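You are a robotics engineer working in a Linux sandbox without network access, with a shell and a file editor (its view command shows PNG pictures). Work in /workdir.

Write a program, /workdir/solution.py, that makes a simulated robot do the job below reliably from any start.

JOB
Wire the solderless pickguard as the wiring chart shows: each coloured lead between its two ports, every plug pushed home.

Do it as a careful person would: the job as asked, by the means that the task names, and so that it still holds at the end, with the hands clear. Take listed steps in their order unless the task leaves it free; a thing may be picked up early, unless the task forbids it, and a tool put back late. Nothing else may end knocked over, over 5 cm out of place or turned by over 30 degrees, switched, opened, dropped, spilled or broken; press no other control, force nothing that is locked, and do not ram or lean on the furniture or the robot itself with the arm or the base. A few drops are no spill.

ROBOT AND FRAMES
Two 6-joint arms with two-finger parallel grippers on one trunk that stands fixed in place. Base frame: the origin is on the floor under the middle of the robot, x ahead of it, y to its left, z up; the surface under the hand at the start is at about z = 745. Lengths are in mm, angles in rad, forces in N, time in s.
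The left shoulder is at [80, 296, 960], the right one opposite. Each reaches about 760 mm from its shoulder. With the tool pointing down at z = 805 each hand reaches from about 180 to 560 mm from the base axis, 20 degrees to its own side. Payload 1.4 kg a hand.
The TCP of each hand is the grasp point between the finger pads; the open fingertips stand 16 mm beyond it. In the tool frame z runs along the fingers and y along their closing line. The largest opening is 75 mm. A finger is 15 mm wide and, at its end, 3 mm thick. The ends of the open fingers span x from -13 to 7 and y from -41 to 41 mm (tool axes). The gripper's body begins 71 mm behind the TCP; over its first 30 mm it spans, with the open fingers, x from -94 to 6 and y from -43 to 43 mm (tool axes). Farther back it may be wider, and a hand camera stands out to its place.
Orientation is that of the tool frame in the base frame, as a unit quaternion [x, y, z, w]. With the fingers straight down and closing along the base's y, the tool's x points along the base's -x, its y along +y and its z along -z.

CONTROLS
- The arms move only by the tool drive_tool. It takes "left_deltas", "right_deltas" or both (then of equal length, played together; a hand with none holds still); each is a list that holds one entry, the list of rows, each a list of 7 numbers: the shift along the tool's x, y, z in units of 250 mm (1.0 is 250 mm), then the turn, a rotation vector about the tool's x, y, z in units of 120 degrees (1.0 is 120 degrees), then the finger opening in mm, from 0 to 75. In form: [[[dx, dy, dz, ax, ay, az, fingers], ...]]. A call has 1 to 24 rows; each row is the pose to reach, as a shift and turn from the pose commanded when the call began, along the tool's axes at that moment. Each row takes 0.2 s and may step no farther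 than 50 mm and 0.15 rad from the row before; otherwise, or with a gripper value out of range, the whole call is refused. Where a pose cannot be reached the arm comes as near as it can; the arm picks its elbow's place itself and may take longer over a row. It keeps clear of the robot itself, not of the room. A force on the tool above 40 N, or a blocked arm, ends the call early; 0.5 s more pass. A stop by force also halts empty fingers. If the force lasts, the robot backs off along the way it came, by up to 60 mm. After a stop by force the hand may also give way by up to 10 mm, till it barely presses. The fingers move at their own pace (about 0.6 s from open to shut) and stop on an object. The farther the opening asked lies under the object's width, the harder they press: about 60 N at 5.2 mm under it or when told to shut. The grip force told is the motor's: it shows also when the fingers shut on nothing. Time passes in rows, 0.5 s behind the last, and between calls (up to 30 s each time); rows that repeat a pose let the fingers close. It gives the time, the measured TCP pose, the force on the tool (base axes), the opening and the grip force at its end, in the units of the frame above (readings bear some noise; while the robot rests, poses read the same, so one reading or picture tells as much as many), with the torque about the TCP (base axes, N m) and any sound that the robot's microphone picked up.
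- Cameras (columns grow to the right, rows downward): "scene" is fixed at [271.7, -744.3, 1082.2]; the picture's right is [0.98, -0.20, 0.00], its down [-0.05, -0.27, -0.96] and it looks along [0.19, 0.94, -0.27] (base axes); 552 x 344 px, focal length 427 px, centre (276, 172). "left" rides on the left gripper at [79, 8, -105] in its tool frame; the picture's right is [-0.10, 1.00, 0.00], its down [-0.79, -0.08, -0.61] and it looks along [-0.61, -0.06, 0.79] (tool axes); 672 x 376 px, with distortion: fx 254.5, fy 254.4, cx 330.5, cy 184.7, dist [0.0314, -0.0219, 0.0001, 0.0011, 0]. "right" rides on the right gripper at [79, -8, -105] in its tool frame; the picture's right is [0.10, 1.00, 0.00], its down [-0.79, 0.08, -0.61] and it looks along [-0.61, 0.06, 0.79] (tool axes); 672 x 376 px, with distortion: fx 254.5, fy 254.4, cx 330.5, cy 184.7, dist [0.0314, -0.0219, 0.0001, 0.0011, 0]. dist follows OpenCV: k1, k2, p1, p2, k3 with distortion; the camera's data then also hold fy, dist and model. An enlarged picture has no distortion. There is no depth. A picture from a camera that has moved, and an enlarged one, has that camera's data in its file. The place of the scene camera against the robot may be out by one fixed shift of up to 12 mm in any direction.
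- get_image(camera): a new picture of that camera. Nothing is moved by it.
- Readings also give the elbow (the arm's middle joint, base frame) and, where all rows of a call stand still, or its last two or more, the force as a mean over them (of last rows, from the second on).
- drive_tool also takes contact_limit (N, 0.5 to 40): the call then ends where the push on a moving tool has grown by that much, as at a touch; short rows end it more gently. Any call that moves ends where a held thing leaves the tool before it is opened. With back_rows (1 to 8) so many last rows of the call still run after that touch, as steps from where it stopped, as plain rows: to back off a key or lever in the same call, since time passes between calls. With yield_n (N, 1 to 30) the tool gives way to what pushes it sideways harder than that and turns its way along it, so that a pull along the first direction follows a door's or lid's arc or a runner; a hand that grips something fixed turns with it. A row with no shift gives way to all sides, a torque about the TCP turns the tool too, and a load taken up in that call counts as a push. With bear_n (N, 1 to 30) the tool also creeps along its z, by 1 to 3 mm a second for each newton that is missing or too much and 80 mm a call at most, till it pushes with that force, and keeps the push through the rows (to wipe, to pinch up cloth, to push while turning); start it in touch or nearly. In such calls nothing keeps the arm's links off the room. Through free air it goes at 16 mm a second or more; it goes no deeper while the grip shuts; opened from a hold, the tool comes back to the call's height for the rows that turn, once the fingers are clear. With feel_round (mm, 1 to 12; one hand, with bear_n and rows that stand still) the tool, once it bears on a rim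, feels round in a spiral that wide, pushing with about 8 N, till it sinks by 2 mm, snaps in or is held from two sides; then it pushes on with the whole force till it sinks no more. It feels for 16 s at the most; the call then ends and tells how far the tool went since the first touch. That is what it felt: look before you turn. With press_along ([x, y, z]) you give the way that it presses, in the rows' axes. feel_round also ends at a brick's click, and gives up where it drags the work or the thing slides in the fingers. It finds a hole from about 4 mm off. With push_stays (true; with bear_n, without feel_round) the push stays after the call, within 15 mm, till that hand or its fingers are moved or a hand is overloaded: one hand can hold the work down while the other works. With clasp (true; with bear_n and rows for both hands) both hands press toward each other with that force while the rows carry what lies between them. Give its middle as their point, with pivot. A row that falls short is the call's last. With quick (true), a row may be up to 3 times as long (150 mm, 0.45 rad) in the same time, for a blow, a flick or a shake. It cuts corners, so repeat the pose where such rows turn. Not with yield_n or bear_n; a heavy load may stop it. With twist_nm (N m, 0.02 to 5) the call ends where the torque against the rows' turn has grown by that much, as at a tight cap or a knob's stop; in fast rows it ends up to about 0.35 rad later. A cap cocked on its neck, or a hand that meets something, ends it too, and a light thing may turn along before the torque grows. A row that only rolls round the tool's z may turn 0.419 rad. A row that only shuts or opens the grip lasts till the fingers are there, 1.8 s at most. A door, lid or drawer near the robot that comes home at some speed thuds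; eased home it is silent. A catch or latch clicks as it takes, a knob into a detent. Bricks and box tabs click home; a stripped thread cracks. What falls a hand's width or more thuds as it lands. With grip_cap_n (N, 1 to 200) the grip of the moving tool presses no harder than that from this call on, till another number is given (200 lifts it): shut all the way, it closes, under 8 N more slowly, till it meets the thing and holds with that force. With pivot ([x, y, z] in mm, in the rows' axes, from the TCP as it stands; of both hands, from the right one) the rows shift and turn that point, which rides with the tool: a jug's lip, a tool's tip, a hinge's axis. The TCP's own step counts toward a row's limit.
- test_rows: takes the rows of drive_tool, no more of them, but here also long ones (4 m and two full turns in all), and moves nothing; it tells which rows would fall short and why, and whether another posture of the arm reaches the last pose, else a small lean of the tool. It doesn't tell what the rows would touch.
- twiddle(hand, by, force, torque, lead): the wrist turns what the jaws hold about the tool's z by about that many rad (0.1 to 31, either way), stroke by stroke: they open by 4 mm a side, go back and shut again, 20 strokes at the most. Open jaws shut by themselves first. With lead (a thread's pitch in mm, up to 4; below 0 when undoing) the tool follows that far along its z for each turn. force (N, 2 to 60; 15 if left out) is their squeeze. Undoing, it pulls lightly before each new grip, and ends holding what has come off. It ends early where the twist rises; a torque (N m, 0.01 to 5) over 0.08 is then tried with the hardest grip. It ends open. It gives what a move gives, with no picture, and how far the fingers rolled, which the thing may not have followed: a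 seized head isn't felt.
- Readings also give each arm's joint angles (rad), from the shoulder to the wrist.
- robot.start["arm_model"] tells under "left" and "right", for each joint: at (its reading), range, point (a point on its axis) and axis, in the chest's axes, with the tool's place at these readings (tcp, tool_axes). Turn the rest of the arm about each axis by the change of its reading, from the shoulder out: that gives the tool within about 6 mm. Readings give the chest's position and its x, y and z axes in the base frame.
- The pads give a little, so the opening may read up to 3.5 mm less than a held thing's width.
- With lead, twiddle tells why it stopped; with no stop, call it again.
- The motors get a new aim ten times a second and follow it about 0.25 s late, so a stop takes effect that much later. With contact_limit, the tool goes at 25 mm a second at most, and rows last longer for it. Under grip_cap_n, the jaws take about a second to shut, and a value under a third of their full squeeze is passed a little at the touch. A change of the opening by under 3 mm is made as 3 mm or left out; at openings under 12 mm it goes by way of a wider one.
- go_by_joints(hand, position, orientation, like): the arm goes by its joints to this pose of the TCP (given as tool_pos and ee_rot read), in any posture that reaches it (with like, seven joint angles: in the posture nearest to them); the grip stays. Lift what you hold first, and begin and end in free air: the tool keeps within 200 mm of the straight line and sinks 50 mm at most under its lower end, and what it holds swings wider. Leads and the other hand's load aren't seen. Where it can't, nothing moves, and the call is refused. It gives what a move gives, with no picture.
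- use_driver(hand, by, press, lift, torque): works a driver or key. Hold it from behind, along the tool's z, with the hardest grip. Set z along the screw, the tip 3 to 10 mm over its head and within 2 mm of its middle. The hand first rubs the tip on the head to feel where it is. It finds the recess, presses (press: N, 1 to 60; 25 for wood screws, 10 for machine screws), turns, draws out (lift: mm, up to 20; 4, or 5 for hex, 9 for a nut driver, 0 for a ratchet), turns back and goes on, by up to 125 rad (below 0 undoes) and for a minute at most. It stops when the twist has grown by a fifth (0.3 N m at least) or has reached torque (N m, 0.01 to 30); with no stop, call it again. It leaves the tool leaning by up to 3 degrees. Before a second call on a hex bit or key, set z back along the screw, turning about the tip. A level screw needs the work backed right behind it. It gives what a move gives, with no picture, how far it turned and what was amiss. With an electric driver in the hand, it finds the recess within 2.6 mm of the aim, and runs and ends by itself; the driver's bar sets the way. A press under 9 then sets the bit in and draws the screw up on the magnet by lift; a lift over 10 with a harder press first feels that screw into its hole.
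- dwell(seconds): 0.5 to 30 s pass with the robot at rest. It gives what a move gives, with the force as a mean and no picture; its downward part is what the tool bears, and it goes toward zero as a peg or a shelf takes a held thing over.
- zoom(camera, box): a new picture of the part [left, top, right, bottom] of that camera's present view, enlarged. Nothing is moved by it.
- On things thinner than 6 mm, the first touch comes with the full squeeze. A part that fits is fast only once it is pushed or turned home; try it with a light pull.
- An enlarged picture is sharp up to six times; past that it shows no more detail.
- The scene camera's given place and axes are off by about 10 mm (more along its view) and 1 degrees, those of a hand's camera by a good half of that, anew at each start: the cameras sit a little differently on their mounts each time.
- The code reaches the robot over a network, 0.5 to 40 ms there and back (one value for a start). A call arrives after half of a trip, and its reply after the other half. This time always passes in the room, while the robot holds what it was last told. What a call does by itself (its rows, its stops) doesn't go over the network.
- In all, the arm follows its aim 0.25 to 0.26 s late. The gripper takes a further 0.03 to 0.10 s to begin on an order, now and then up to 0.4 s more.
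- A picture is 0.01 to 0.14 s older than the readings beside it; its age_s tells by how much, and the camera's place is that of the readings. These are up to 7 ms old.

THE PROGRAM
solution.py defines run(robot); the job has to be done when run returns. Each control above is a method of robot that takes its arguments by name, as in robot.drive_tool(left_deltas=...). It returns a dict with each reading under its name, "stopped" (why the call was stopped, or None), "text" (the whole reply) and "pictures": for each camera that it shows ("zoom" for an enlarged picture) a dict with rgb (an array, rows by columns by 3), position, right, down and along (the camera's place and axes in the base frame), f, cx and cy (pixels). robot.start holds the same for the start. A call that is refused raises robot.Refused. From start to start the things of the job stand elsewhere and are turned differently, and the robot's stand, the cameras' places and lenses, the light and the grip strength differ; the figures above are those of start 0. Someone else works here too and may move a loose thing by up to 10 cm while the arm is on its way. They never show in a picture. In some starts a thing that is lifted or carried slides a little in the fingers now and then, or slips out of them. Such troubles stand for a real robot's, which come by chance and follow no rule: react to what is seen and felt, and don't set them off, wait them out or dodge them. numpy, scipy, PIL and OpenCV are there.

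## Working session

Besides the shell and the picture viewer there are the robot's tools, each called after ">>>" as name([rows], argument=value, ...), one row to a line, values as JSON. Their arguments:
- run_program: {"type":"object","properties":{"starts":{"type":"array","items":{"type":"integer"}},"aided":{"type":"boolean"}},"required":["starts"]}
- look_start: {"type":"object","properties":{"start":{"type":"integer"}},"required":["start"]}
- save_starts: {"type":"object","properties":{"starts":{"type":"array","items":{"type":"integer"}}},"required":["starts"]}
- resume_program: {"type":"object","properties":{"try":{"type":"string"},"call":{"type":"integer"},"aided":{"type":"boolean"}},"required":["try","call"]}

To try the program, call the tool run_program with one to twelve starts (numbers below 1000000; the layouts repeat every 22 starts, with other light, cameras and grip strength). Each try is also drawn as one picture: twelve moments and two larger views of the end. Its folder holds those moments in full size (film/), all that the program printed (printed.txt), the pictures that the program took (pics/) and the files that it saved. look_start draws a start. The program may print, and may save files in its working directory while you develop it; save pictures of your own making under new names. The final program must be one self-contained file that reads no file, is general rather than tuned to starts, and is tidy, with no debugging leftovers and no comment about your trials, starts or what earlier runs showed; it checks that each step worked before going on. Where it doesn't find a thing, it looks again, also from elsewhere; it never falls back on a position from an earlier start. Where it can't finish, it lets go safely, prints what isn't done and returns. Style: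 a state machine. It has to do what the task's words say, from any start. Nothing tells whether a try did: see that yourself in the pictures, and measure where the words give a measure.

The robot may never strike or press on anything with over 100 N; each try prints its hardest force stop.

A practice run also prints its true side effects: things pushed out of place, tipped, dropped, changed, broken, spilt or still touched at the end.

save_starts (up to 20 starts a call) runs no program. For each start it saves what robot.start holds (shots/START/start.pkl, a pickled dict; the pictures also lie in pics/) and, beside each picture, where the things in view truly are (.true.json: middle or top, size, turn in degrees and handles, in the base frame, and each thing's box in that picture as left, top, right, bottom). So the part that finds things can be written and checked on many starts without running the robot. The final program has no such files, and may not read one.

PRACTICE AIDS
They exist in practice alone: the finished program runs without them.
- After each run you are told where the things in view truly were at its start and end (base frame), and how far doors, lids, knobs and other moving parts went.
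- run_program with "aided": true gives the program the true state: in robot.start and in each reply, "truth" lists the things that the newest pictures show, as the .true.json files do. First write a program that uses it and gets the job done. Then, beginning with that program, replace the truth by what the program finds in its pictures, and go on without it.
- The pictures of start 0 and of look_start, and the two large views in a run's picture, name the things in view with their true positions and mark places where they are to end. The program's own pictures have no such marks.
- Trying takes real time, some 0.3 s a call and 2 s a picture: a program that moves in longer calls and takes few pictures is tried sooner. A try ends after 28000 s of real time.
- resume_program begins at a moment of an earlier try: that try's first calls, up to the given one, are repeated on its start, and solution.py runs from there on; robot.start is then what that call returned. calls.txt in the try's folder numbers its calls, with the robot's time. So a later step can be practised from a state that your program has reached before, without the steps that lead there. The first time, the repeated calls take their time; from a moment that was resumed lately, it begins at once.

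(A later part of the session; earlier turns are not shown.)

```bash
cd /workdir; n=$(grep -n "TAKE blue" runs/039_start225/notes.txt | head -1 | cut -d: -f1); sed -n "$n,\$p" runs/039_start225/notes.txt | cut -c1-220
```

```text
680 t922.5 ===== TAKE blue ['SELECTOR OUT', 'VOLUME IN'] real 1504 cpu 120
682 t924.6 l   fix [-82.69 242.93 139.33] jump [0.31 0.65 0.12] 0.2 deg share 0.83 1212 [281] w 23.8
685 t926.1 l   fix [-83.39 243.25  55.47] jump [ 0.   -0.62  0.25] 0.1 deg share 0.81 809 [282, 283] w 23.8
685 t926.1 l     standing ('blue', 1, 'rack -80 +243') [-80.   243.18  14.03] up [-1.07 -0.54] yaw 0 share 0.74 179 [283]
687 t928.5 l   fix [-79.96 243.04  34.94] jump [ 0.3   0.3  -0.19] 0.1 deg share 0.84 580 [284] w 23.8
689 t930.8 l   fix [-81.4  243.3   34.42] jump [-0.04  0.1   0.38] 0.2 deg share 0.83 575 [285] w 23.8
693 t933.6 l   fix [-81.66 243.37  42.67] jump [-0.24 -0.04 -0.94] 0.3 deg share 0.79 693 [286, 287] w 10.8
693 t933.6 l     held [ 2.78  0.   20.3 ] lean 11.0 a 0.2 t -1.0 score 3.27 [287]
693 t933.6 ===== LIFT blue ['SELECTOR OUT', 'VOLUME IN'] real 1521 cpu 121
695 t939.4 ===== CATCH blue ['SELECTOR OUT', 'VOLUME IN'] real 1529 cpu 121
698 t948.0 r     loose  [ 61.93 214.89 448.75] up [-38.97 -41.93] yaw -162 share 0.96 203 [288] merit 1.54 off 4 deg [-2.44 -2.27  1.16]
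700 t955.3 r     loose  [ 62.32 213.03 448.51] up [-38.74 -42.14] yaw -161 share 0.94 218 [289] merit 1.55 off 0 deg [-1.55  0.54 -0.99]
702 t958.4 r     loose  [ 62.44 213.54 448.39] up [-38.92 -41.97] yaw -154 share 0.90 217 [290] merit 1.56 off 0 deg [ 0.29 -0.41  0.2 ]
704 t961.9 r     held [ 4.05  0.   20.05] lean 12.4 a 0.1 t 0.0 score 3.24 [291]
704 t961.9 ===== LOWER blue ['SELECTOR OUT', 'VOLUME IN'] real 1568 cpu 131
704 t961.9 l      glide k=0 of=1 detour=0.0 margin=18.0
707 t969.4 r   fix [-37.57 -98.9  157.95] jump [ 0.21 -0.28  0.21] 0.1 deg share 0.85 1527 [292] w 10.6
708 t969.4 l   fix [-35.42  19.51 152.63] jump [1.57 1.06 0.39] 0.2 deg share 0.82 1652 [293] w 10.8
710 t970.9 l   fix [-37.39  13.36 101.89] jump [-0.01  0.1   0.01] 0.1 deg share 0.77 1411 [294] w 10.8
710 t970.9 ===== SEAT blue ['SELECTOR OUT', 'VOLUME IN'] real 1590 cpu 131
710 t970.9 l      carry tilt=0 stops=0 of=0
712 t972.1 l   fix [-39.07  16.58  92.04] jump [ 0.05  0.57 -0.67] 0.2 deg share 0.78 1385 [295] w 10.8
715 t974.2 l   fix [-39.61  14.74  88.17] jump [-1.24 -1.58  0.04] 0.3 deg share 0.75 1537 [296, 297] w 10.8
715 t974.2 l     held [ 2.78  0.   20.3 ] lean 11.0 a -0.0 t 0.0 score 3.54 [297]
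715 t974.2 l      line miss=[-1.42 -0.1   3.62] F=[ 1.5 -1.2 -1. ]
716 t976.6 l      line miss=[ 0.63 -0.93  5.3 ]
717 t978.8 l      line miss=[ 0.71 -0.19  3.53]
719 t983.8 l drive ['heard: snap'] None F [-0.3  0.6  6.1] w 10.8
721 t986.0 l      push depth=23.0 force=18.7 snapped=True
724 t987.2 l   fix [-37.96  15.01  77.23] jump [ 0.23 -0.05  1.15] 0.2 deg share 0.73 1402 [298, 299] w 10.8
724 t987.2 l     held [ 3.01  0.   20.32] lean 12.0 a 0.1 t 1.0 score 3.15 [299]
724 t987.2 l      sunk nose=[-0.1  -0.19 -7.39] F=[-2.3  4.8  4.2]
726 t990.9 ===== SEAT blue ['SELECTOR OUT', 'VOLUME IN'] real 1627 cpu 132
728 t994.6 r   fix [ -38.47 -100.25  125.21] jump [-0.14  0.13 -0.11] 0.1 deg share 0.83 1503 [300] w 10.6
728 t994.6 r      carry tilt=0 stops=0 of=0
730 t997.6 r   fix [-17.08 -25.47  94.62] jump [ 0.64 -1.08  0.33] 0.3 deg share 0.83 1369 [301] w 10.6
733 t999.7 r   fix [-19.76 -23.63  88.22] jump [-0.71  1.04 -0.28] 0.4 deg share 0.79 1482 [302, 303] w 10.6
733 t999.7 r     held [ 4.19  0.   20.01] lean 13.4 a -0.0 t 1.0 score 3.20 [303]
733 t999.7 r      line miss=[0.26 0.28 3.67] F=[0.8 0.3 1.2]
734 t1002.1 r      line miss=[-0.79  0.77  3.17]
735 t1004.3 r      line miss=[ 0.61 -0.27  4.18]
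736 t1008.4 r drive ['heard: snap'] None F [-1.3 -1.2  9.2] w 10.6
738 t1010.4 r      push depth=19.0 force=24.7 snapped=True
741 t1011.4 r   fix [-20.24 -24.42  77.67] jump [ 0.78 -0.4   0.88] 0.3 deg share 0.76 1413 [304, 305] w 10.6
741 t1011.4 r     held [ 4.05  0.   20.05] lean 12.4 a -0.0 t -1.0 score 3.18 [305]
741 t1011.4 r      sunk nose=[ 0.64 -0.24 -6.86] F=[-0.3 -0.8 12.3]
743 t1014.3 ===== CHOOSE blue ['SELECTOR OUT', 'VOLUME IN'] real 1677 cpu 133
743 t1014.3 ===== CHECK None ['SELECTOR OUT', 'VOLUME IN'] real 1677 cpu 133
745 t1015.8 r   fix [-75.67  39.88 170.32] jump [-0.03 -0.04 -0.04] 0.1 deg share 0.80 1709 [306] w 74.8
747 t1016.7 r   fix [-74.32  39.44 169.69] jump [ 0.75 -1.05  0.01] 0.3 deg share 0.81 1714 [307] w 74.8
748 t1016.7 r     standing ('yellow', 1, 'SELECTOR M') [-37.    70.95  56.48] up [0.15 0.74] yaw 0 share 0.72 179 [308]
749 t1016.7 r     standing ('yellow', 1, 'MIDDLE') [19.97 32.09 55.73] up [ 0.09 -0.31] yaw 1 share 0.76 162 [309]
750 t1016.7 r     standing ('blue', 1, 'SELECTOR OUT') [-37.    14.92  56.94] up [-0.13 -0.05] yaw -0 share 0.73 179 [310]
751 t1016.7 r     standing ('blue', 1, 'VOLUME IN') [-20.   -24.57  58.59] up [-0.15 -5.71] yaw -0 share 0.80 179 [311]
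752 t1016.7 r     standing ('white', 1, 'SELECTOR N') [-37.    98.86  56.54] up [0.1 1. ] yaw 0 share 0.50 179 [312]
753 t1016.7 r     standing ('white', 1, 'NECK') [19.4  89.95 57.34] up [ 0.13 -0.55] yaw 4 share 0.65 179 [313]
754 t1016.7 r     standing ('red', 1, 'SELECTOR B') [-37.01  42.98  56.72] up [-0.12  0.14] yaw 1 share 0.75 179 [314]
755 t1016.7 r     standing ('red', 1, 'BRIDGE') [ 19.98 -26.01  55.6 ] up [-0.01  0.04] yaw 1 share 0.74 39 [315]
757 t1019.5 r   fix [-74.62 -91.07 169.09] jump [ 0.04 -0.43 -0.2 ] 0.1 deg share 0.85 1774 [316] w 74.8
759 t1020.4 r   fix [-74.62 -91.13 169.11] jump [0.01 0.03 0.02] 0.0 deg share 0.85 1774 [317] w 74.8
760 t1020.4 r     standing ('orange', 1, 'BASS') [-101.02 -123.19   55.7 ] up [ 0.13 -0.29] yaw 1 share 0.65 179 [318]
761 t1020.4 r     standing ('orange', 1, 'TREBLE OUT') [ -57.   -109.23   57.11] up [-0.01 -0.19] yaw 0 share 0.68 179 [319]
762 t1020.4 r     standing ('black', 1, 'BATTERY') [  63.68 -120.26   56.8 ] up [0.03 0.55] yaw -3 share 0.52 162 [320]
763 t1020.4 r     standing ('black', 1, 'JACK 9V') [  22.   -133.93   55.64] up [ 0.09 -0.3 ] yaw -0 share 0.70 179 [321]
764 t1020.4 r     standing ('green', 1, 'TREBLE IN') [-57.04 -80.99  56.81] up [-0.12  0.06] yaw 1 share 0.71 179 [322]
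765 t1020.4 r     standing ('green', 1, 'VOLUME TONE') [-53.01 -37.91  57.23] up [0.   0.04] yaw 1 share 0.45 179 [323]
766 t1020.4 r     standing ('purple', 1, 'JACK SIG') [  21.98 -106.26   57.06] up [-0.07  0.06] yaw 1 share 0.85 179 [324]
767 t1020.4 r     standing ('purple', 1, 'VOLUME OUT') [-20.01 -51.93  56.82] up [-0.11 -0.17] yaw 0 share 0.58 179 [325]
769 t1022.8 r   fix [-23.73 -22.8  139.8 ] jump [ 0.42 -0.49  0.06] 0.1 deg share 0.82 1448 [326] w 23.9
772 t1024.0 r   fix [-21.37 -22.54  98.49] jump [-0.57  0.59  0.06] 0.2 deg share 0.77 1517 [327, 328] w 23.9
772 t1024.0 r     standing ('blue', 1, 'VOLUME IN') [-19.96 -25.14  58.57] up [-0.13 -2.98] yaw -3 share 0.40 179 [328]
774 t1025.6 r   fix [ 18.85 -26.1  139.14] jump [0.14 0.17 0.42] 0.1 deg share 0.84 1149 [329] w 23.9
777 t1026.7 r   fix [ 18.11 -25.37  98.56] jump [ 0.21 -0.01 -0.14] 0.1 deg share 0.84 1233 [330, 331] w 23.9
777 t1026.7 r     standing ('red', 1, 'BRIDGE') [ 20.   -26.14  57.05] up [-0.24  0.03] yaw 0 share 0.59 179 [331]
777 t1026.7 ===== CHOOSE None ['SELECTOR OUT', 'VOLUME IN'] real 1719 cpu 137
777 t1026.7 ===== PRESS blue ['SELECTOR OUT', 'VOLUME IN'] real 1719 cpu 137
779 t1028.3 r   fix [-21.12 -26.03 139.9 ] jump [ 0.18 -1.09 -0.53] 0.3 deg share 0.83 1441 [332] w 23.9
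782 t1029.3 r   fix [-22.74 -24.64  99.49] jump [-0.44  1.06  0.28] 0.2 deg share 0.78 1536 [333, 334] w 23.9
782 t1029.3 r     standing ('blue', 1, 'VOLUME IN') [-20.25 -24.79  60.79] up [ 0.08 -5.99] yaw 2 share 0.49 179 [334]
784 t1031.8 r   fix [-21.14 -24.51  80.96] jump [ 0.24 -0.02  0.01] 0.1 deg share 0.81 1330 [335] w 23.9
788 t1036.6 r      push depth=19.0 force=18.9 snapped=True
791 t1040.1 ===== CHOOSE blue ['SELECTOR OUT', 'VOLUME IN'] real 1738 cpu 138
791 t1040.1 ===== CHECK None ['SELECTOR OUT', 'VOLUME IN'] real 1738 cpu 138
793 t1041.6 r   fix [-76.2   40.15 169.67] jump [-0.1   0.02 -0.47] 0.1 deg share 0.81 1703 [336] w 75.0
795 t1042.5 r   fix [-74.51  39.87 171.57] jump [ 0.76 -1.    0.23] 0.2 deg share 0.81 1723 [337] w 75.0
796 t1042.5 r     standing ('yellow', 1, 'SELECTOR M') [-37.    70.94  56.5 ] up [0.1  0.77] yaw 0 share 0.73 179 [338]
797 t1042.5 r     standing ('yellow', 1, 'MIDDLE') [19.93 32.14 55.77] up [ 0.1  -0.36] yaw 1 share 0.74 162 [339]
798 t1042.5 r     standing ('blue', 1, 'SELECTOR OUT') [-37.    14.88  56.87] up [-0.13  0.01] yaw 0 share 0.74 179 [340]
799 t1042.5 r     standing ('blue', 1, 'VOLUME IN') [-20.04 -24.53  58.99] up [ 0.13 -2.56] yaw 0 share 0.82 179 [341]
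800 t1042.5 r     standing ('white', 1, 'SELECTOR N') [-37.    98.9   56.42] up [0.26 0.88] yaw 1 share 0.49 179 [342]
801 t1042.5 r     standing ('white', 1, 'NECK') [19.53 89.96 57.27] up [ 0.13 -0.36] yaw 4 share 0.63 179 [343]
802 t1042.5 r     standing ('red', 1, 'SELECTOR B') [-37.01  42.96  56.84] up [-0.15  0.09] yaw 1 share 0.74 179 [344]
803 t1042.5 r     standing ('red', 1, 'BRIDGE') [ 19.95 -25.99  55.64] up [-0.01  0.08] yaw 1 share 0.72 46 [345]
805 t1045.4 r   fix [-76.93 -91.95 168.98] jump [-0.27 -0.92 -0.15] 0.2 deg share 0.85 1775 [346] w 75.0
807 t1046.3 r   fix [-75.01 -90.87 170.46] jump [ 0.53 -0.23  0.57] 0.1 deg share 0.85 1766 [347] w 75.0
808 t1046.3 r     standing ('orange', 1, 'BASS') [-101.02 -123.18   55.74] up [ 0.17 -0.38] yaw 1 share 0.67 179 [348]
809 t1046.3 r     standing ('orange', 1, 'TREBLE OUT') [ -57.   -109.25   57.13] up [-0.01 -0.14] yaw 0 share 0.69 179 [349]
810 t1046.3 r     standing ('black', 1, 'BATTERY') [  63.76 -120.29   56.8 ] up [0.06 0.77] yaw -2 share 0.56 179 [350]
811 t1046.3 r     standing ('black', 1, 'JACK 9V') [  21.98 -133.89   55.66] up [ 0.11 -0.41] yaw 1 share 0.69 179 [351]
812 t1046.3 r     standing ('green', 1, 'TREBLE IN') [-57.03 -80.98  56.81] up [-0.11  0.06] yaw 1 share 0.70 179 [352]
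813 t1046.3 r     standing ('green', 1, 'VOLUME TONE') [-53.   -37.96  57.29] up [-0.1   1.61] yaw 0 share 0.32 179 [353]
814 t1046.3 r     standing ('purple', 1, 'JACK SIG') [  21.97 -106.25   56.93] up [-0.13  0.08] yaw 1 share 0.87 179 [354]
815 t1046.3 r     standing ('purple', 1, 'VOLUME OUT') [-20.04 -52.    56.88] up [-0.13 -0.11] yaw 1 share 0.63 179 [355]
817 t1048.7 r   fix [-20.91 -23.83 139.24] jump [ 0.18 -0.66  0.04] 0.2 deg share 0.82 1427 [356] w 23.9
820 t1049.8 r   fix [-21.51 -23.89  98.52] jump [-0.2   0.74  0.14] 0.2 deg share 0.76 1522 [357, 358] w 23.9
820 t1049.8 r     standing ('blue', 1, 'VOLUME IN') [-20.19 -24.45  56.15] up [ 0.05 -2.61] yaw 2 share 0.36 162 [358]
822 t1051.4 r   fix [ 19.24 -25.51 139.92] jump [0.   0.14 0.13] 0.1 deg share 0.84 1137 [359] w 23.9
825 t1052.5 r   fix [ 20.63 -25.68  97.65] jump [0.11 0.32 0.05] 0.1 deg share 0.84 1203 [360, 361] w 23.9
825 t1052.5 r     standing ('red', 1, 'BRIDGE') [ 19.99 -26.09  57.17] up [-0.23 -0.08] yaw 0 share 0.53 179 [361]
827 t1054.3 r   fix [-54.74 -39.68 138.43] jump [ 0.28 -1.23 -0.52] 0.4 deg share 0.83 1558 [362] w 23.9
830 t1055.4 r   fix [-54.49 -37.39  98.98] jump [-0.26  1.02  0.11] 0.3 deg share 0.77 1624 [363, 364] w 23.9
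830 t1055.4 r     standing ('green', 1, 'VOLUME TONE') [-53.02 -38.01  57.1 ] up [-0.3   0.03] yaw 1 share 0.66 179 [364]
830 t1055.4 ===== CHOOSE None ['SELECTOR OUT', 'VOLUME IN'] real 1779 cpu 142
830 t1055.4 ===== FINISH None ['SELECTOR OUT', 'VOLUME IN'] real 1779 cpu 142
834 t1062.4 END real 1783 cpu 142
```

```bash
cd /workdir; grep -n -B10 -A8 "passed its limit" runs/039_start224/notes.txt | cut -c1-240; echo; n=$(grep -n "FETCH purple" runs/039_start255/notes.txt | head -1 | cut -d: -f1); sed -n "$n,\$p" runs/039_start255/notes.txt | grep -vE "taut|  fix|SCENE" | cut -c1-230 | head -120
```

```text
665-870 t1151.0 ===== SEAT red ['SELECTOR B', 'BRIDGE'] real 1898 cpu 135
666-872 t1154.0 l   fix [ 16.15  86.85 122.15] jump [-0.9  -1.36 -0.32] 0.3 deg share 0.83 1013 [367] w 10.9
667-872 t1154.0 l      carry tilt=0 stops=0 of=0
668-874 t1156.9 l   fix [-38.96  41.49  94.6 ] jump [0.75 1.08 0.68] 0.3 deg share 0.78 1341 [368] w 10.9
669-877 t1159.0 l   fix [-41.4   42.2   85.97] jump [-1.57 -1.   -0.3 ] 0.2 deg share 0.71 1470 [369, 370] w 10.9
670-877 t1159.0 l     held [ 3.37  0.   19.2 ] lean 17.8 a -0.0 t -1.0 score 3.26 [370]
671-877 t1159.0 l      line miss=[-1.3  -0.57  2.6 ] F=[ 1.5 -1.1 -0.9]
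672-878 t1161.5 l      line miss=[0.36 1.46 2.76]
673-879 t1163.6 l      line miss=[0.48 0.16 4.94]
674-883 t1170.7 l      push depth=23.0 force=24.2 snapped=False
675:884 t1171.7 l drive ['heard: snap', 'stopped in row 3 (left hand): the force on the tool passed its limit at 40 N (the readings are from after the stop); the commanded pose is now the measured one'] stopped in row 3 (left hand): the for
676-887 t1174.9 l      push depth=22.0 force=18.1 snapped=True
677-890 t1176.0 l   fix [-37.71  43.1   76.2 ] jump [ 0.43 -0.55  1.6 ] 0.2 deg share 0.73 1370 [371, 372] w 10.9
678-890 t1176.0 l     held [ 3.37  0.   19.2 ] lean 17.8 a -0.0 t 0.0 score 2.86 [372]
679-890 t1176.0 l      sunk nose=[ 0.57 -0.06 -7.31] F=[-3.2  2.   6.6]
680-892 t1179.0 ===== CHOOSE red ['SELECTOR B', 'BRIDGE'] real 1937 cpu 136
681-892 t1179.0 ===== TAKE blue ['SELECTOR OUT', 'VOLUME IN'] real 1937 cpu 136
682-894 t1181.2 l   fix [-84.31 245.88 138.46] jump [ 0.52  1.02 -0.18] 0.2 deg share 0.82 1011 [373] w 23.9
683-897 t1182.7 l   fix [-87.43 244.69  56.89] jump [-0.09 -0.45  0.56] 0.1 deg share 0.77 793 [374, 375] w 23.9

377 t507.8 ===== FETCH purple ['VOLUME OUT', 'JACK SIG'] real 814 cpu 75
382 t511.4 r     loose  [ -84.09 -312.96   21.61] up [10.86 -2.92] yaw -16 share 0.76 219 [165] merit 0.98 off 20 deg [  1.58   1.84 -10.74]
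383 t511.4 r     loose  [  76.29 -348.52   -0.34] up [-48.82   8.44] yaw 167 share 0.56 154 [166] merit 0.41 off 170 deg [-3.35  6.63  4.61]
388 t521.2 r     loose  [ -83.81 -312.98   21.15] up [10.38 -1.98] yaw -16 share 0.65 220 [169] merit 0.87 off 1 deg [ 0.03 -0.07  0.54]
390 t526.5 r     loose  [ -84.1  -313.15   21.49] up [ 9.95 -2.  ] yaw -16 share 0.68 219 [170] merit 0.73 off 0 deg [-0.22  0.01 -0.43]
392 t529.6 r     loose  [ -84.44 -313.07   21.57] up [ 9.7  -1.64] yaw -16 share 0.47 217 [171] merit 0.23 off 1 deg [ 0.02 -0.23 -0.27]
393 t532.5 ===== LIFT purple ['VOLUME OUT', 'JACK SIG'] real 862 cpu 91
395 t537.8 ===== CATCH purple ['VOLUME OUT', 'JACK SIG'] real 872 cpu 91
398 t546.3 l     loose  [ 102.54 -167.02  456.68] up [-24.08  21.32] yaw 136 share 0.77 205 [172] merit 1.08 off 56 deg [ 2.14 10.6   8.71]
398 t546.3 l      no way u=[ 0.56 -0.02 -0.83] looks=1
400 t556.0 l      glide k=0 of=1 detour=0.0 margin=35
402 t562.8 ===== CATCH purple ['VOLUME OUT', 'JACK SIG'] real 912 cpu 98
406 t573.9 l     loose  [ 126.13 -213.3   469.67] up [ 25.67 -13.31] yaw -37 share 0.87 221 [173] merit 1.57 off 166 deg [18.97 33.64  0.31]
406 t573.9 l      arrange u=[ 0.5  -0.08 -0.86] tool=[1. 0. 0.] pads=[ 0. -1. -0.] score=1.17 at=[ 450. -110. 1250.] turn=15.0 rise=0.0 n=7
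406 t573.9 l      glide k=0 of=1 detour=0.0 margin=35
411 t597.2 l     loose  [  77.   -165.41  516.19] up [27.63 -8.51] yaw -26 share 0.89 217 [174] merit 1.56 off 4 deg [-2.9  -1.08 -1.29]
413 t603.3 l     loose  [  76.61 -165.39  515.02] up [26.95 -8.19] yaw -26 share 0.72 214 [175] merit 1.18 off 1 deg [-0.29 -0.08 -1.19]
415 t606.6 l     loose  [  76.42 -165.07  514.81] up [26.99 -8.11] yaw -26 share 0.68 211 [176] merit 1.10 off 0 deg [ 0.19  0.18 -0.34]
416 t610.2 ===== EXCHANGE purple ['VOLUME OUT', 'JACK SIG'] real 997 cpu 117
416 t610.2 r      glide k=5 of=26 detour=0.0 margin=18.0
418 t617.7 l      face cost=241.1 along=[0.04 1.   0.  ] leaving=[0.89 0.02 0.46] n=26
418 t617.7 l      release limit=0
430 t627.4 l      tight pics=[177, 178]
434 t633.5 l      glide k=0 of=1 detour=0.0 margin=35
436 t640.1 ===== CATCH purple ['VOLUME OUT', 'JACK SIG'] real 1040 cpu 118
439 t646.4 l     loose  [  91.36 -160.27  441.54] up [ 39.38 -29.51] yaw 146 share 0.88 293 [179] merit 1.45 off 169 deg [ -4.56  11.94 -11.05]
439 t646.4 l      no way u=[ 0.86 -0.02  0.51] looks=1
441 t656.6 l      glide k=0 of=1 detour=0.0 margin=35
443 t663.6 ===== CATCH purple ['VOLUME OUT', 'JACK SIG'] real 1074 cpu 125
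447 t674.4 l     loose  [ 133.72 -215.23  456.81] up [-46.67  19.71] yaw -26 share 0.96 218 [180] merit 1.64 off 37 deg [22.04 19.73 -5.38]
447 t674.4 l      arrange u=[0.88 0.03 0.47] tool=[ 0.87  0.   -0.5 ] pads=[0. 1. 0.] score=1.09 at=[ 450. -110. 1250.] turn=0.0 rise=0.0 n=36
447 t674.4 l      glide k=0 of=1 detour=0.0 margin=35
452 t698.6 l     loose  [  88.35 -169.23  505.34] up [-46.16  21.41] yaw -25 share 0.95 221 [181] merit 1.67 off 2 deg [-2.62 -1.3  -0.92]
454 t704.7 l     loose  [  87.6  -168.43  504.99] up [-45.11  20.4 ] yaw -23 share 0.99 186 [182] merit 1.43 off 3 deg [ 0.44  0.8  -0.7 ]
456 t707.5 l     loose  [  87.19 -168.16  504.43] up [-44.51  20.04] yaw -23 share 0.94 186 [183] merit 1.28 off 1 deg [ 0.05  0.22 -0.71]
457 t710.8 ===== EXCHANGE purple ['VOLUME OUT', 'JACK SIG'] real 1157 cpu 144
457 t710.8 r      glide k=39 of=49 detour=0.0 margin=18.0
459 t719.5 l      face cost=275.86 along=[0.04 1.   0.  ] leaving=[ 0.99  0.01 -0.15] n=49
459 t719.5 l      release limit=0
473 t731.1 l      tight pics=[184, 185]
477 t737.0 l      glide k=0 of=1 detour=0.0 margin=35
479 t745.6 ===== CATCH purple ['VOLUME OUT', 'JACK SIG'] real 1215 cpu 146
482 t751.9 l     loose  [  87.4  -157.33  446.05] up [ 31.6  -47.42] yaw 105 share 0.85 226 [186] merit 1.25 off 172 deg [ -5.24  15.63 -13.97]
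482 t751.9 l      no way u=[0.99 0.03 0.1 ] looks=1
484 t761.6 l      glide k=0 of=1 detour=0.0 margin=35
486 t768.4 ===== CATCH purple ['VOLUME OUT', 'JACK SIG'] real 1245 cpu 153
490 t779.2 l     loose  [ 133.99 -214.95  459.67] up [-46.93  32.5 ] yaw -79 share 0.93 219 [187] merit 1.57 off 15 deg [22.33 21.6  -4.84]
492 t786.7 l     loose  [ 134.4  -214.13  458.79] up [-47.21  32.02] yaw -73 share 0.94 218 [188] merit 1.57 off 1 deg [ 0.74 -0.64 -0.82]
493 t789.8 l drive ['left hand out of reach, approached as far as the arm can: row 1 (row 1: the arm would meet the other arm; short by 6.0 mm and 0.0 rad)'] None F [-1.6  1.9 -2. ] w 35.9
493 t789.8 !!!!! TROUBLE the arms are in each other's way
494 t789.8 ===== RECOVER purple ['VOLUME OUT', 'JACK SIG'] real 1292 cpu 162
498 t795.0 l      glide k=0 of=1 detour=0.0 margin=35
500 t801.8 ===== LIFT purple ['VOLUME OUT', 'JACK SIG'] real 1304 cpu 162
500 t801.8 ===== CATCH purple ['VOLUME OUT', 'JACK SIG'] real 1304 cpu 162
504 t812.7 l     loose  [ 112.53 -177.81  407.13] up [ 17.24 -54.09] yaw 90 share 0.80 256 [190] merit 1.29 off 156 deg [-0.62 -8.44  7.98]
504 t812.7 l      arrange u=[0.99 0.04 0.14] tool=[0. 0. 1.] pads=[ 0. -1.  0.] score=1.2 at=[ 405.  -95. 1090.] turn=0.0 rise=0.0 n=73
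504 t812.7 l      glide k=0 of=1 detour=0.0 margin=35
509 t836.6 l     loose  [  35.28 -138.24  348.62] up [ 18.59 -53.65] yaw 102 share 0.75 262 [191] merit 1.06 off 2 deg [ 1.01 -0.45 -1.24]
511 t842.6 l     loose  [  32.44 -136.62  346.12] up [ 18.88 -53.5 ] yaw 105 share 0.65 251 [192] merit 1.02 off 1 deg [-2.32  0.14 -3.4 ]
513 t845.7 l     loose  [  32.58 -138.6   348.51] up [ 18.84 -53.67] yaw 107 share 0.66 228 [193] merit 1.03 off 1 deg [-0.36  0.35  3.07]
515 t849.8 l     loose  [  33.84 -136.62  348.45] up [ 19.17 -53.56] yaw 102 share 0.63 228 [194] merit 1.06 off 1 deg [ 1.87  0.85 -1.15]
517 t853.8 l     loose  [  34.07 -136.38  348.16] up [ 19.05 -53.59] yaw 105 share 0.65 228 [195] merit 1.08 off 0 deg [ 0.27 -0.12 -0.32]
518 t857.4 ===== EXCHANGE purple ['VOLUME OUT', 'JACK SIG'] real 1393 cpu 184
518 t857.4 r      glide k=0 of=1 detour=0.0 margin=18.0
519 t861.6 l      face cost=-8.8 along=[-0.23  0.44 -0.87] leaving=[ 0.98 -0.01  0.21] n=1
519 t861.6 l      release limit=0
531 t871.3 l      tight pics=[196, 197]
535 t877.2 l      glide k=0 of=1 detour=0.0 margin=35
537 t884.0 !!!!! TROUBLE the purple plug is still not caught squarely
538 t884.0 ===== RECOVER purple ['VOLUME OUT', 'JACK SIG'] real 1432 cpu 185
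541 t887.5 ===== LIFT purple ['VOLUME OUT', 'JACK SIG'] real 1435 cpu 185
541 t887.5 ===== CATCH purple ['VOLUME OUT', 'JACK SIG'] real 1435 cpu 185
544 t894.6 l     loose  [  91.79 -169.61  449.22] up [-34.26  43.48] yaw 122 share 0.92 205 [199] merit 1.22 off 16 deg [-9.37 11.66 -2.53]
546 t901.8 l     loose  [  81.81 -153.28  442.68] up [ 34.08 -43.27] yaw 127 share 0.82 228 [200] merit 1.21 off 180 deg [  2.79  14.04 -14.29]
547 t906.4 l drive ['left hand out of reach, approached as far as the arm can: row 9 (row 9: joint 4 at its end (1 is at the shoulder); short by 2.0 mm and 0.105 rad)'] None F [-2.3  0.4  0.7] w 35.9
548 t907.1 l drive ['left hand out of reach, approached as far as the arm can: row 1 (row 1: joint 4 at its end (1 is at the shoulder); short by 2.0 mm and 0.087 rad)'] None F [-3.2  1.   0.3] w 35.9
549 t907.9 l drive ['left hand out of reach, approached as far as the arm can: row 1 (row 1: joint 4 at its end (1 is at the shoulder); short by 2.0 mm and 0.087 rad)'] None F [-3.5  0.3 -0.2] w 35.9
550 t908.6 l drive ['left hand out of reach, approached as far as the arm can: row 1 (row 1: joint 4 at its end (1 is at the shoulder); short by 1.0 mm and 0.087 rad)'] None F [-3.3 -0.2  0.6] w 35.9
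551 t909.4 l drive ['left hand out of reach, approached as far as the arm can: row 1 (row 1: joint 4 at its end (1 is at the shoulder); short by 2.0 mm and 0.087 rad)'] None F [-2.1  0.1  0.6] w 35.9
551 t909.4 !!!!! TROUBLE the left hand cannot reach where it is to go
552 t909.4 ===== RECOVER purple ['VOLUME OUT', 'JACK SIG'] real 1473 cpu 193
556 t914.6 l      glide k=0 of=1 detour=0.0 margin=35
558 t921.5 ===== LIFT purple ['VOLUME OUT', 'JACK SIG'] real 1484 cpu 193
558 t921.5 ===== CATCH purple ['VOLUME OUT', 'JACK SIG'] real 1484 cpu 193
562 t932.3 l     loose  [ 133.36 -210.33  457.78] up [-50.9  22. ] yaw -33 share 0.99 212 [202] merit 1.61 off 28 deg [24.73 22.9  -7.62]
563 t939.7 l drive ['left hand out of reach, approached as far as the arm can: row 4 (row 4: the arm would meet the other arm; short by 11.0 mm and 0.122 rad)'] None F [-1.6  2.5 -1.3] w 35.9
563 t939.7 !!!!! TROUBLE the arms are in each other's way
564 t939.7 ===== RECOVER purple ['VOLUME OUT', 'JACK SIG'] real 1515 cpu 199
568 t944.9 l      glide k=0 of=1 detour=0.0 margin=35
569 t950.4 ===== LIFT purple ['VOLUME OUT', 'JACK SIG'] real 1524 cpu 199
569 t950.4 ===== CATCH purple ['VOLUME OUT', 'JACK SIG'] real 1524 cpu 199
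573 t961.2 l     loose  [ 111.39 -180.63  407.05] up [ 23.02 -49.34] yaw 114 share 0.84 287 [204] merit 1.37 off 163 deg [ -3.9  -10.21   9.31]
573 t961.2 l      arrange u=[0.95 0.01 0.31] tool=[0. 0. 1.] pads=[ 0. -1.  0.] score=1.2 at=[ 470. -110. 1180.] turn=0.0 rise=0.0 n=70
573 t961.2 l      glide k=0 of=1 detour=0.0 margin=35
578 t984.0 l     loose  [  97.25 -154.55  439.8 ] up [ 24.29 -48.61] yaw 119 share 0.76 263 [205] merit 1.10 off 2 deg [ 0.63  2.99 -0.24]
580 t990.0 l     loose  [  96.03 -155.77  441.88] up [ 22.6  -49.79] yaw 117 share 0.65 248 [206] merit 0.80 off 2 deg [-1.42  0.87  2.13]
582 t992.9 l     loose  [  94.14 -154.61  439.2 ] up [ 24.26 -48.38] yaw 116 share 0.65 241 [207] merit 0.88 off 3 deg [-1.45  0.09 -3.16]
584 t996.6 l     loose  [  96.32 -152.22  440.28] up [ 23.09 -48.9 ] yaw 119 share 0.56 244 [208] merit 0.88 off 2 deg [ 3.13  1.36 -0.04]
586 t1000.4 l     loose  [  96.65 -152.85  440.21] up [ 24.61 -48.36] yaw 115 share 0.66 233 [209] merit 0.96 off 2 deg [-0.   -0.62  0.35]
587 t1003.5 ===== EXCHANGE purple ['VOLUME OUT', 'JACK SIG'] real 1605 cpu 220
587 t1003.5 r      glide k=0 of=42 detour=0.0 margin=18.0
588 t1008.8 l      face cost=-18.43 along=[ 0.27  0.42 -0.87] leaving=[ 0.96 -0.    0.27] n=42
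588 t1008.8 l      release limit=15
602 t1020.4 l      tight pics=[210, 211]
606 t1026.5 l      glide k=0 of=1 detour=0.0 margin=35
608 t1033.3 !!!!! TROUBLE the purple plug is still not caught squarely
609 t1033.3 ===== RECOVER purple ['VOLUME OUT', 'JACK SIG'] real 1651 cpu 222
612 t1036.7 ===== LIFT purple ['VOLUME OUT', 'JACK SIG'] real 1653 cpu 222
612 t1036.7 ===== CATCH purple ['VOLUME OUT', 'JACK SIG'] real 1653 cpu 222
615 t1044.0 l     loose  [  79.63 -156.75  439.8 ] up [ 45.35 -27.82] yaw 158 share 0.76 277 [213] merit 1.42 off 163 deg [ -9.42  19.5  -17.43]
615 t1044.0 l      no way u=[ 0.93 -0.06  0.37] looks=1
617 t1052.7 l      glide k=0 of=1 detour=0.0 margin=35
619 t1059.7 ===== CATCH purple ['VOLUME OUT', 'JACK SIG'] real 1687 cpu 228
623 t1070.8 l     loose  [ 134.44 -209.69  456.24] up [-52.28  11.76] yaw -18 share 0.95 217 [214] merit 1.68 off 41 deg [25.56 21.33 -8.52]
623 t1070.8 l      arrange u=[0.93 0.03 0.35] tool=[ 0. -1.  0.] pads=[ 0. -0. -1.] score=1.08 at=[ 405.  -95. 1090.] turn=15.0 rise=0.0 n=44
623 t1070.8 l      glide k=0 of=1 detour=0.0 margin=35
628 t1093.6 l     loose  [  47.27 -154.86  341.54] up [-52.83  -1.3 ] yaw 1 share 0.90 212 [215] merit 1.48 off 3 deg [ 3.65 -9.32  3.31]
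630 t1099.4 l     loose  [  44.54 -154.85  341.42] up [-53.42   0.4 ] yaw 8 share 0.79 248 [216] merit 1.32 off 3 deg [-2.58 -0.69 -0.62]
632 t1102.2 l     loose  [  44.46 -153.77  340.83] up [-53.05   0.34] yaw 3 share 0.75 248 [217] merit 1.23 off 2 deg [ 0.09  0.26 -1.2 ]
634 t1106.2 l     loose  [  46.3  -151.55  340.82] up [-52.56  -1.77] yaw -1 share 0.72 242 [218] merit 1.29 off 3 deg [ 1.8   1.81 -1.34]
```

```bash
cd /workdir; wc -l dev/*.py; cat dev/machine.py
```

```text
   127 dev/bench.py
    18 dev/dbg.py
    77 dev/devlog.py
   156 dev/geo.py
   282 dev/hand.py
   289 dev/machine.py
   221 dev/model.py
   309 dev/pair.py
   158 dev/plan.py
   204 dev/plugs.py
   308 dev/skills.py
   151 dev/vision.py
    64 dev/xp.py
  2364 total
from plan import *

# ---------------------------------------------------------------------------
# The state machine
# ---------------------------------------------------------------------------

State = Enum("State", "CALIBRATE LOCATE SURVEY CHOOSE TAKE FETCH LIFT CATCH EXCHANGE LOWER SEAT WALK PRESS CHECK RECOVER FINISH DONE")
MAX_SETBACKS, MAX_PRESSES = 8, 2
BOARD_LOOKOUTS = ((320, 125, 975), (390, 105, 1000), (260, 105, 1000), (330, 230, 1000))
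RACK_LOOKOUTS = ((-45, 190, 220), (-90, 150, 220), (-20, 230, 220))
PLUG_LOOKOUTS = ((-90, 280, 190), (-140, 150, 220), (0, 220, 190), (-60, 60, 190))


class Job:
    """Each state is the method of its name, and returns the next state."""

    def __init__(self, robot):
        self.robot, self.bench = robot, Bench()
        self.hands = self.bench.hands = [Hand(robot, name, self.bench) for name in ("left", "right")]
        self.planner, self.setbacks, self.checked = None, Counter(), False
        self.colour, self.targets, self.first, self.pivot = None, {}, None, None

    def run(self):
        state = State.CALIBRATE
        while state is not State.DONE:
            self.bench.note('state', job=self, state=state)  # DEV
            try:
                state = getattr(self, state.name.lower())()
            except (Trouble, self.robot.Refused) as trouble:
                print(f"{state.name}: {trouble}")
                self.bench.note('trouble', job=self, trouble=trouble)  # DEV
                self.setbacks[self.colour] += 1
                state = State.RECOVER if self.setbacks[self.colour] < MAX_SETBACKS + 3 else State.FINISH

    @property
    def lead(self):
        return [plug for plug in self.bench.plugs if plug.colour == self.colour]

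    @property
    def holders(self):
        return [hand for hand in self.hands if hand.plug]

    def wired(self, colour):
        return {plug.hole for plug in self.bench.plugs if plug.colour == colour} == set(CHART[colour])

    def taken_ports(self):
        return frozenset(plug.hole for plug in self.bench.plugs if plug.colour != self.colour and plug.hole in PORTS)

    def choose_ports(self):
        """Choose the port for each hand. A plug whose partner is on its way stays where it is."""
        staying = {plug.hole: 0 for plug in self.lead if plug.hole in PORTS and self.holders}
        options = [staying if staying and not hand.plug else self.planner.ports_for(hand) for hand in self.hands]
        self.targets = dict(zip(self.hands, self.planner.first_ports(self.colour, self.taken_ports(), *options)))

    def lean_for(self, hand):
        return self.planner.lean[hand, self.targets[hand]] or LONG_LEAN

    def calibrate(self):
        """Find how each camera sits on its gripper."""
        waiting = self.hands
        for lean in (20, 45, 5):
            go_together({hand: [self.bench.base @ pointing((290, 330 * hand.side, 990), lean)] for hand in waiting}, pace=40)
            waiting = [hand for hand in waiting if not hand.calibrate()]
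            if not waiting:
                break
        return State.LOCATE

    def locate(self):
        """Find the board."""
        for x, y, z in BOARD_LOOKOUTS:
            go_together({hand: [self.bench.base @ pointing((x, y * hand.side, z), 5)] for hand in self.hands}, pace=40)
            fits = {hand: find_board(hand.mask(hand.shot(), 3), self.bench) for hand in self.hands}
            poses = {hand: fit.camera @ inv(hand.mount) for hand, fit in fits.items() if fit}
            boards = [hand.read @ inv(pose) for hand, pose in poses.items()]
            if boards:
                board = blend(boards[0], boards[-1], 0.5)
                self.bench.base = inv(shift(*board[:3, 3]) @ turn("z", np.arctan2(board[1, 0], board[0, 0]) / DEGREE))
                for hand, pose in poses.items():
                    self.bench.note('board', hand, fit=fits[hand])  # DEV
                    hand.learn(pose)
                return State.SURVEY
        raise Trouble("the pickguard is not seen")

    def survey(self):
        """Find which lead belongs to which row of the racks."""
        for x, y, z in RACK_LOOKOUTS:
            go_together({hand: [pointing((x, y * hand.side, z), 5)] for hand in self.hands}, pace=40)
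            for hand in self.hands:
                hand.fix()
                hand.white = white_of(hand)
            colours = read_racks(self.hands)
            if colours:
                self.bench.plugs = [Plug(colour, 1 if x < 0 else -1, f"rack {x:+d} {y:+d}")
                                    for colour, y in zip(colours, RACK_ROWS) for x in RACK_ENDS]
                self.planner = Planner(self.bench)
                return State.CHOOSE
        raise Trouble("the leads are not seen")

    def choose(self):
        """Choose the next lead, and what it needs. The work is checked after the first side of the board, and at the end."""
        todo = [colour for colour in self.planner.order() if self.setbacks[colour] < MAX_SETBACKS]
        proud = {plug.colour for plug in self.bench.plugs if plug.proud and plug.presses < MAX_PRESSES}
        self.colour = next((colour for colour in todo if not self.wired(colour) or colour in proud), None)
        halfway = set(filter(self.wired, CHART)) in (set(LEFT_LEADS), set(RIGHT_LEADS))
        if not self.checked and (halfway or self.colour is None):
            return State.CHECK
        if self.colour is None:
            return State.FINISH
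        self.checked = False
        if all(plug.hole in PORTS for plug in self.lead):
            return State.PRESS if self.wired(self.colour) else State.WALK
        self.choose_ports()
        return State.TAKE

    def take(self):
        """Draw one plug of the lead out of its hole."""
        plug = min(self.lead, key=lambda plug: (plug.hole is None, plug.facing < 0))
        if plug.hole is None:
            return State.FETCH
        place = HOLES[plug.hole]
        self.pivot = place * (-0.9, 1, 1) + BOOT[2] * UP if plug.hole in RACK_HOLES else None
        lean, hand = self.planner.nearest_hand(place)
        if not grasp(hand, plug, max(lean, self.lean_for(hand))):
            return State.TAKE
        draw(hand)
        return State.LIFT

    def fetch(self):
        """Search for a lead with both plugs loose, first on the side of its rack, and pick one plug up."""
        skip = self.setbacks[self.colour] % len(PLUG_LOOKOUTS)
        for x, y, z in PLUG_LOOKOUTS[skip:] + PLUG_LOOKOUTS[:skip]:
            for hand in self.hands[::1 if self.lead[0].row > 0 else -1]:
                lookout = pointing((x, y * hand.side, z), 5)
                if hand.room(lookout) < 0.05:
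                    continue
                travel(hand, lookout, 75)
                found = loose_plugs(hand, self.colour)
                grasps = [(*option, lying) for lying in found for option in top_grasps(self.hands, lying)]
                if grasps:
                    _, hand, pose, lying = min(grasps, key=lambda option: option[0])
                    self.pivot = next((apply(other, BOOT) for other in found if other is not lying), None)
                    pick_up(hand, self.lead[0], lying, pose)
                    return State.LIFT
        raise Trouble(f"no plug of the {self.colour} lead is seen where it can be gripped")

    def lift(self):
        """Lift the held plug till the other one hangs from it."""
        holder, pivot, self.pivot = self.holders[0], self.pivot, None
        self.bench.partner(holder.plug).hole = None
        lift_clear(holder, pivot)
        return State.CATCH

    def catch(self):
        """Grip the hanging plug with the free hand."""
        holder = self.holders[0]
        catcher, plug = holder.other, self.bench.partner(holder.plug)
        present(holder, plug.looks)
        if not catch(catcher, plug, self.lean_for(catcher)):
            if plug.looks > 2:
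                raise Trouble(f"the {plug.colour} plug hangs out of reach")
            withdraw(catcher)
            return State.CATCH
        self.first = holder if catcher.square else catcher
        return State.LOWER if holder.square and catcher.square else State.EXCHANGE

    def exchange(self):
        """Let the plug that is in a makeshift hold hang free, to catch it anew."""
        plug = self.first.plug
        give_up_hold(self.first)
        plug.releases += 1
        if plug.releases > 2:
            raise Trouble(f"the {plug.colour} plug is still not caught squarely")
        return State.CATCH

    def lower(self):
        """Bring both plugs down. The slack will lie on the side of the hand that goes second."""
        lower, upper = sorted(self.hands, key=lambda hand: hand.pose[2, 3])
        if lower.pose[2, 3] > HIGH and not part_hands(upper, lower):
            self.first = lower
            return State.EXCHANGE
        self.choose_ports()
        ports, final = self.targets, set(self.targets.values()) == set(CHART[self.colour])
        self.first = max(self.hands, key=lambda hand: (in_line(ports[hand.other], ports[hand]),
                                                       (hand.side == outward(self.colour)) != final))
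        bring_down(self.first, ports[self.first])
        return State.SEAT

    def seat(self):
        """Push one held plug home."""
        hand = self.first if self.first.plug else self.first.other
        port, way = self.targets[hand], ()
        if not hand.other.plug:
            rest(hand.other)
            hand.fix()
            if hand is self.first:
                way = lifted_way(self.colour, (hand.pose @ hand.hold)[:3, 3], port, self.bench.partner(hand.plug).hole)
        with self.planner.trying(hand, port):
            carry(hand, port, way)
            insert(hand, port)
        leave(hand)
        return State.SEAT if self.holders else State.CHOOSE

    def walk(self):
        """Draw out a plug that stands in a port for the time being, to move it on."""
        ports = tuple(plug.hole for plug in self.lead)
        walks = self.planner.walks(CHART[self.colour], self.taken_ports())
        if ports not in walks or not self.taken_ports().isdisjoint(CHART[self.colour]):
            raise Trouble(f"the ports of the {self.colour} lead are taken or out of reach")
        plug, goal = next((plug, goal) for plug, goal in zip(self.lead, walks[ports][1]) if plug.hole != goal)
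        _, lean, self.first = self.planner.mover(plug.hole, goal)
        self.targets[self.first] = goal
        with self.planner.trying(self.first, plug.hole):
            if not grasp(self.first, plug, lean):
                return State.CHOOSE
        draw(self.first)
        return State.SEAT

    def press(self):
        """Push home a plug that stands proud of its port."""
        plug = next(plug for plug in self.lead if plug.proud and plug.presses < MAX_PRESSES)
        plug.presses, plug.proud = plug.presses + 1, False
        lean, hand = self.planner.nearest_hand(HOLES[plug.hole])
        if grasp(hand, plug, lean):
            press(hand, hand.force[2], NOSE)
            leave(hand)
        return State.CHOOSE

    def check(self):
        """Look whether every plug is well down in its port, from close by where that is in doubt."""
        seated = [plug for plug in self.bench.plugs if plug.hole in PORTS and self.wired(plug.colour)]
        for plug in [plug for side in (1, -1) for plug in doubtful(self.planner, seated, side)]:
            lean, hand = self.planner.nearest_hand(HOLES[plug.hole])
            standing = inspect(hand, plug, lean)
            plug.proud = standing is not None and standing[2, 3] > PORT_TOP + 0.5
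        self.setbacks.update(plug.colour for plug in seated if plug.hole is None)
        self.checked = True
        return State.CHOOSE

    def recover(self):
        """Find out what the hands still hold, and go on from there."""
        if self.setbacks[None] >= MAX_SETBACKS:
            return State.FINISH
        if self.planner is None:
            return State.LOCATE
        for hand in self.hands:
            hand.settle()
            if hand.width < 7 or hand.plug and hand.plug.hole:
                let_go(hand)
        for hand in self.holders:
            partner = self.bench.partner(hand.plug)
            if not hand.square and (hand.other.plug or partner.hole in PORTS):
                let_go(hand)
        for hand in self.hands:
            if not hand.plug:
                withdraw(hand)
        if self.setbacks[self.colour] >= MAX_SETBACKS:
            self.put_away()
        if len(self.holders) != 1:
            return State.LOWER if self.holders else State.CHOOSE
        self.first = self.holders[0]
        if self.bench.partner(self.first.plug).hole not in PORTS:
            return State.LIFT
        self.first.rise(np.clip(PORT_TOP + 45 - self.first.pose[2, 3], 0, 25), pace=8)
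        self.choose_ports()
        return State.SEAT

    def put_away(self):
        """Give up the lead in hand."""
        for hand in self.holders:
            if hand.other.plug:
                withdraw(hand)
            else:
                lay_down(hand)

    def finish(self):
        """Clear the hands, and tell what is not done."""
        for step in (self.put_away, *(partial(withdraw, hand) for hand in self.hands)):
            try:
                step()
            except (Trouble, self.robot.Refused) as trouble:
                print(f"FINISH: {trouble}")
        undone = [f"the {colour} lead is not wired" for colour in CHART if not self.wired(colour)]
        undone += [f"the {plug.colour} plug in {plug.hole} may not be home" for plug in self.bench.plugs if plug.proud]
        print("Not done: " + "; ".join(undone) + "." if undone else "All leads are wired and pushed home.")
        return State.DONE


def run(robot):
    Job(robot).run()
```

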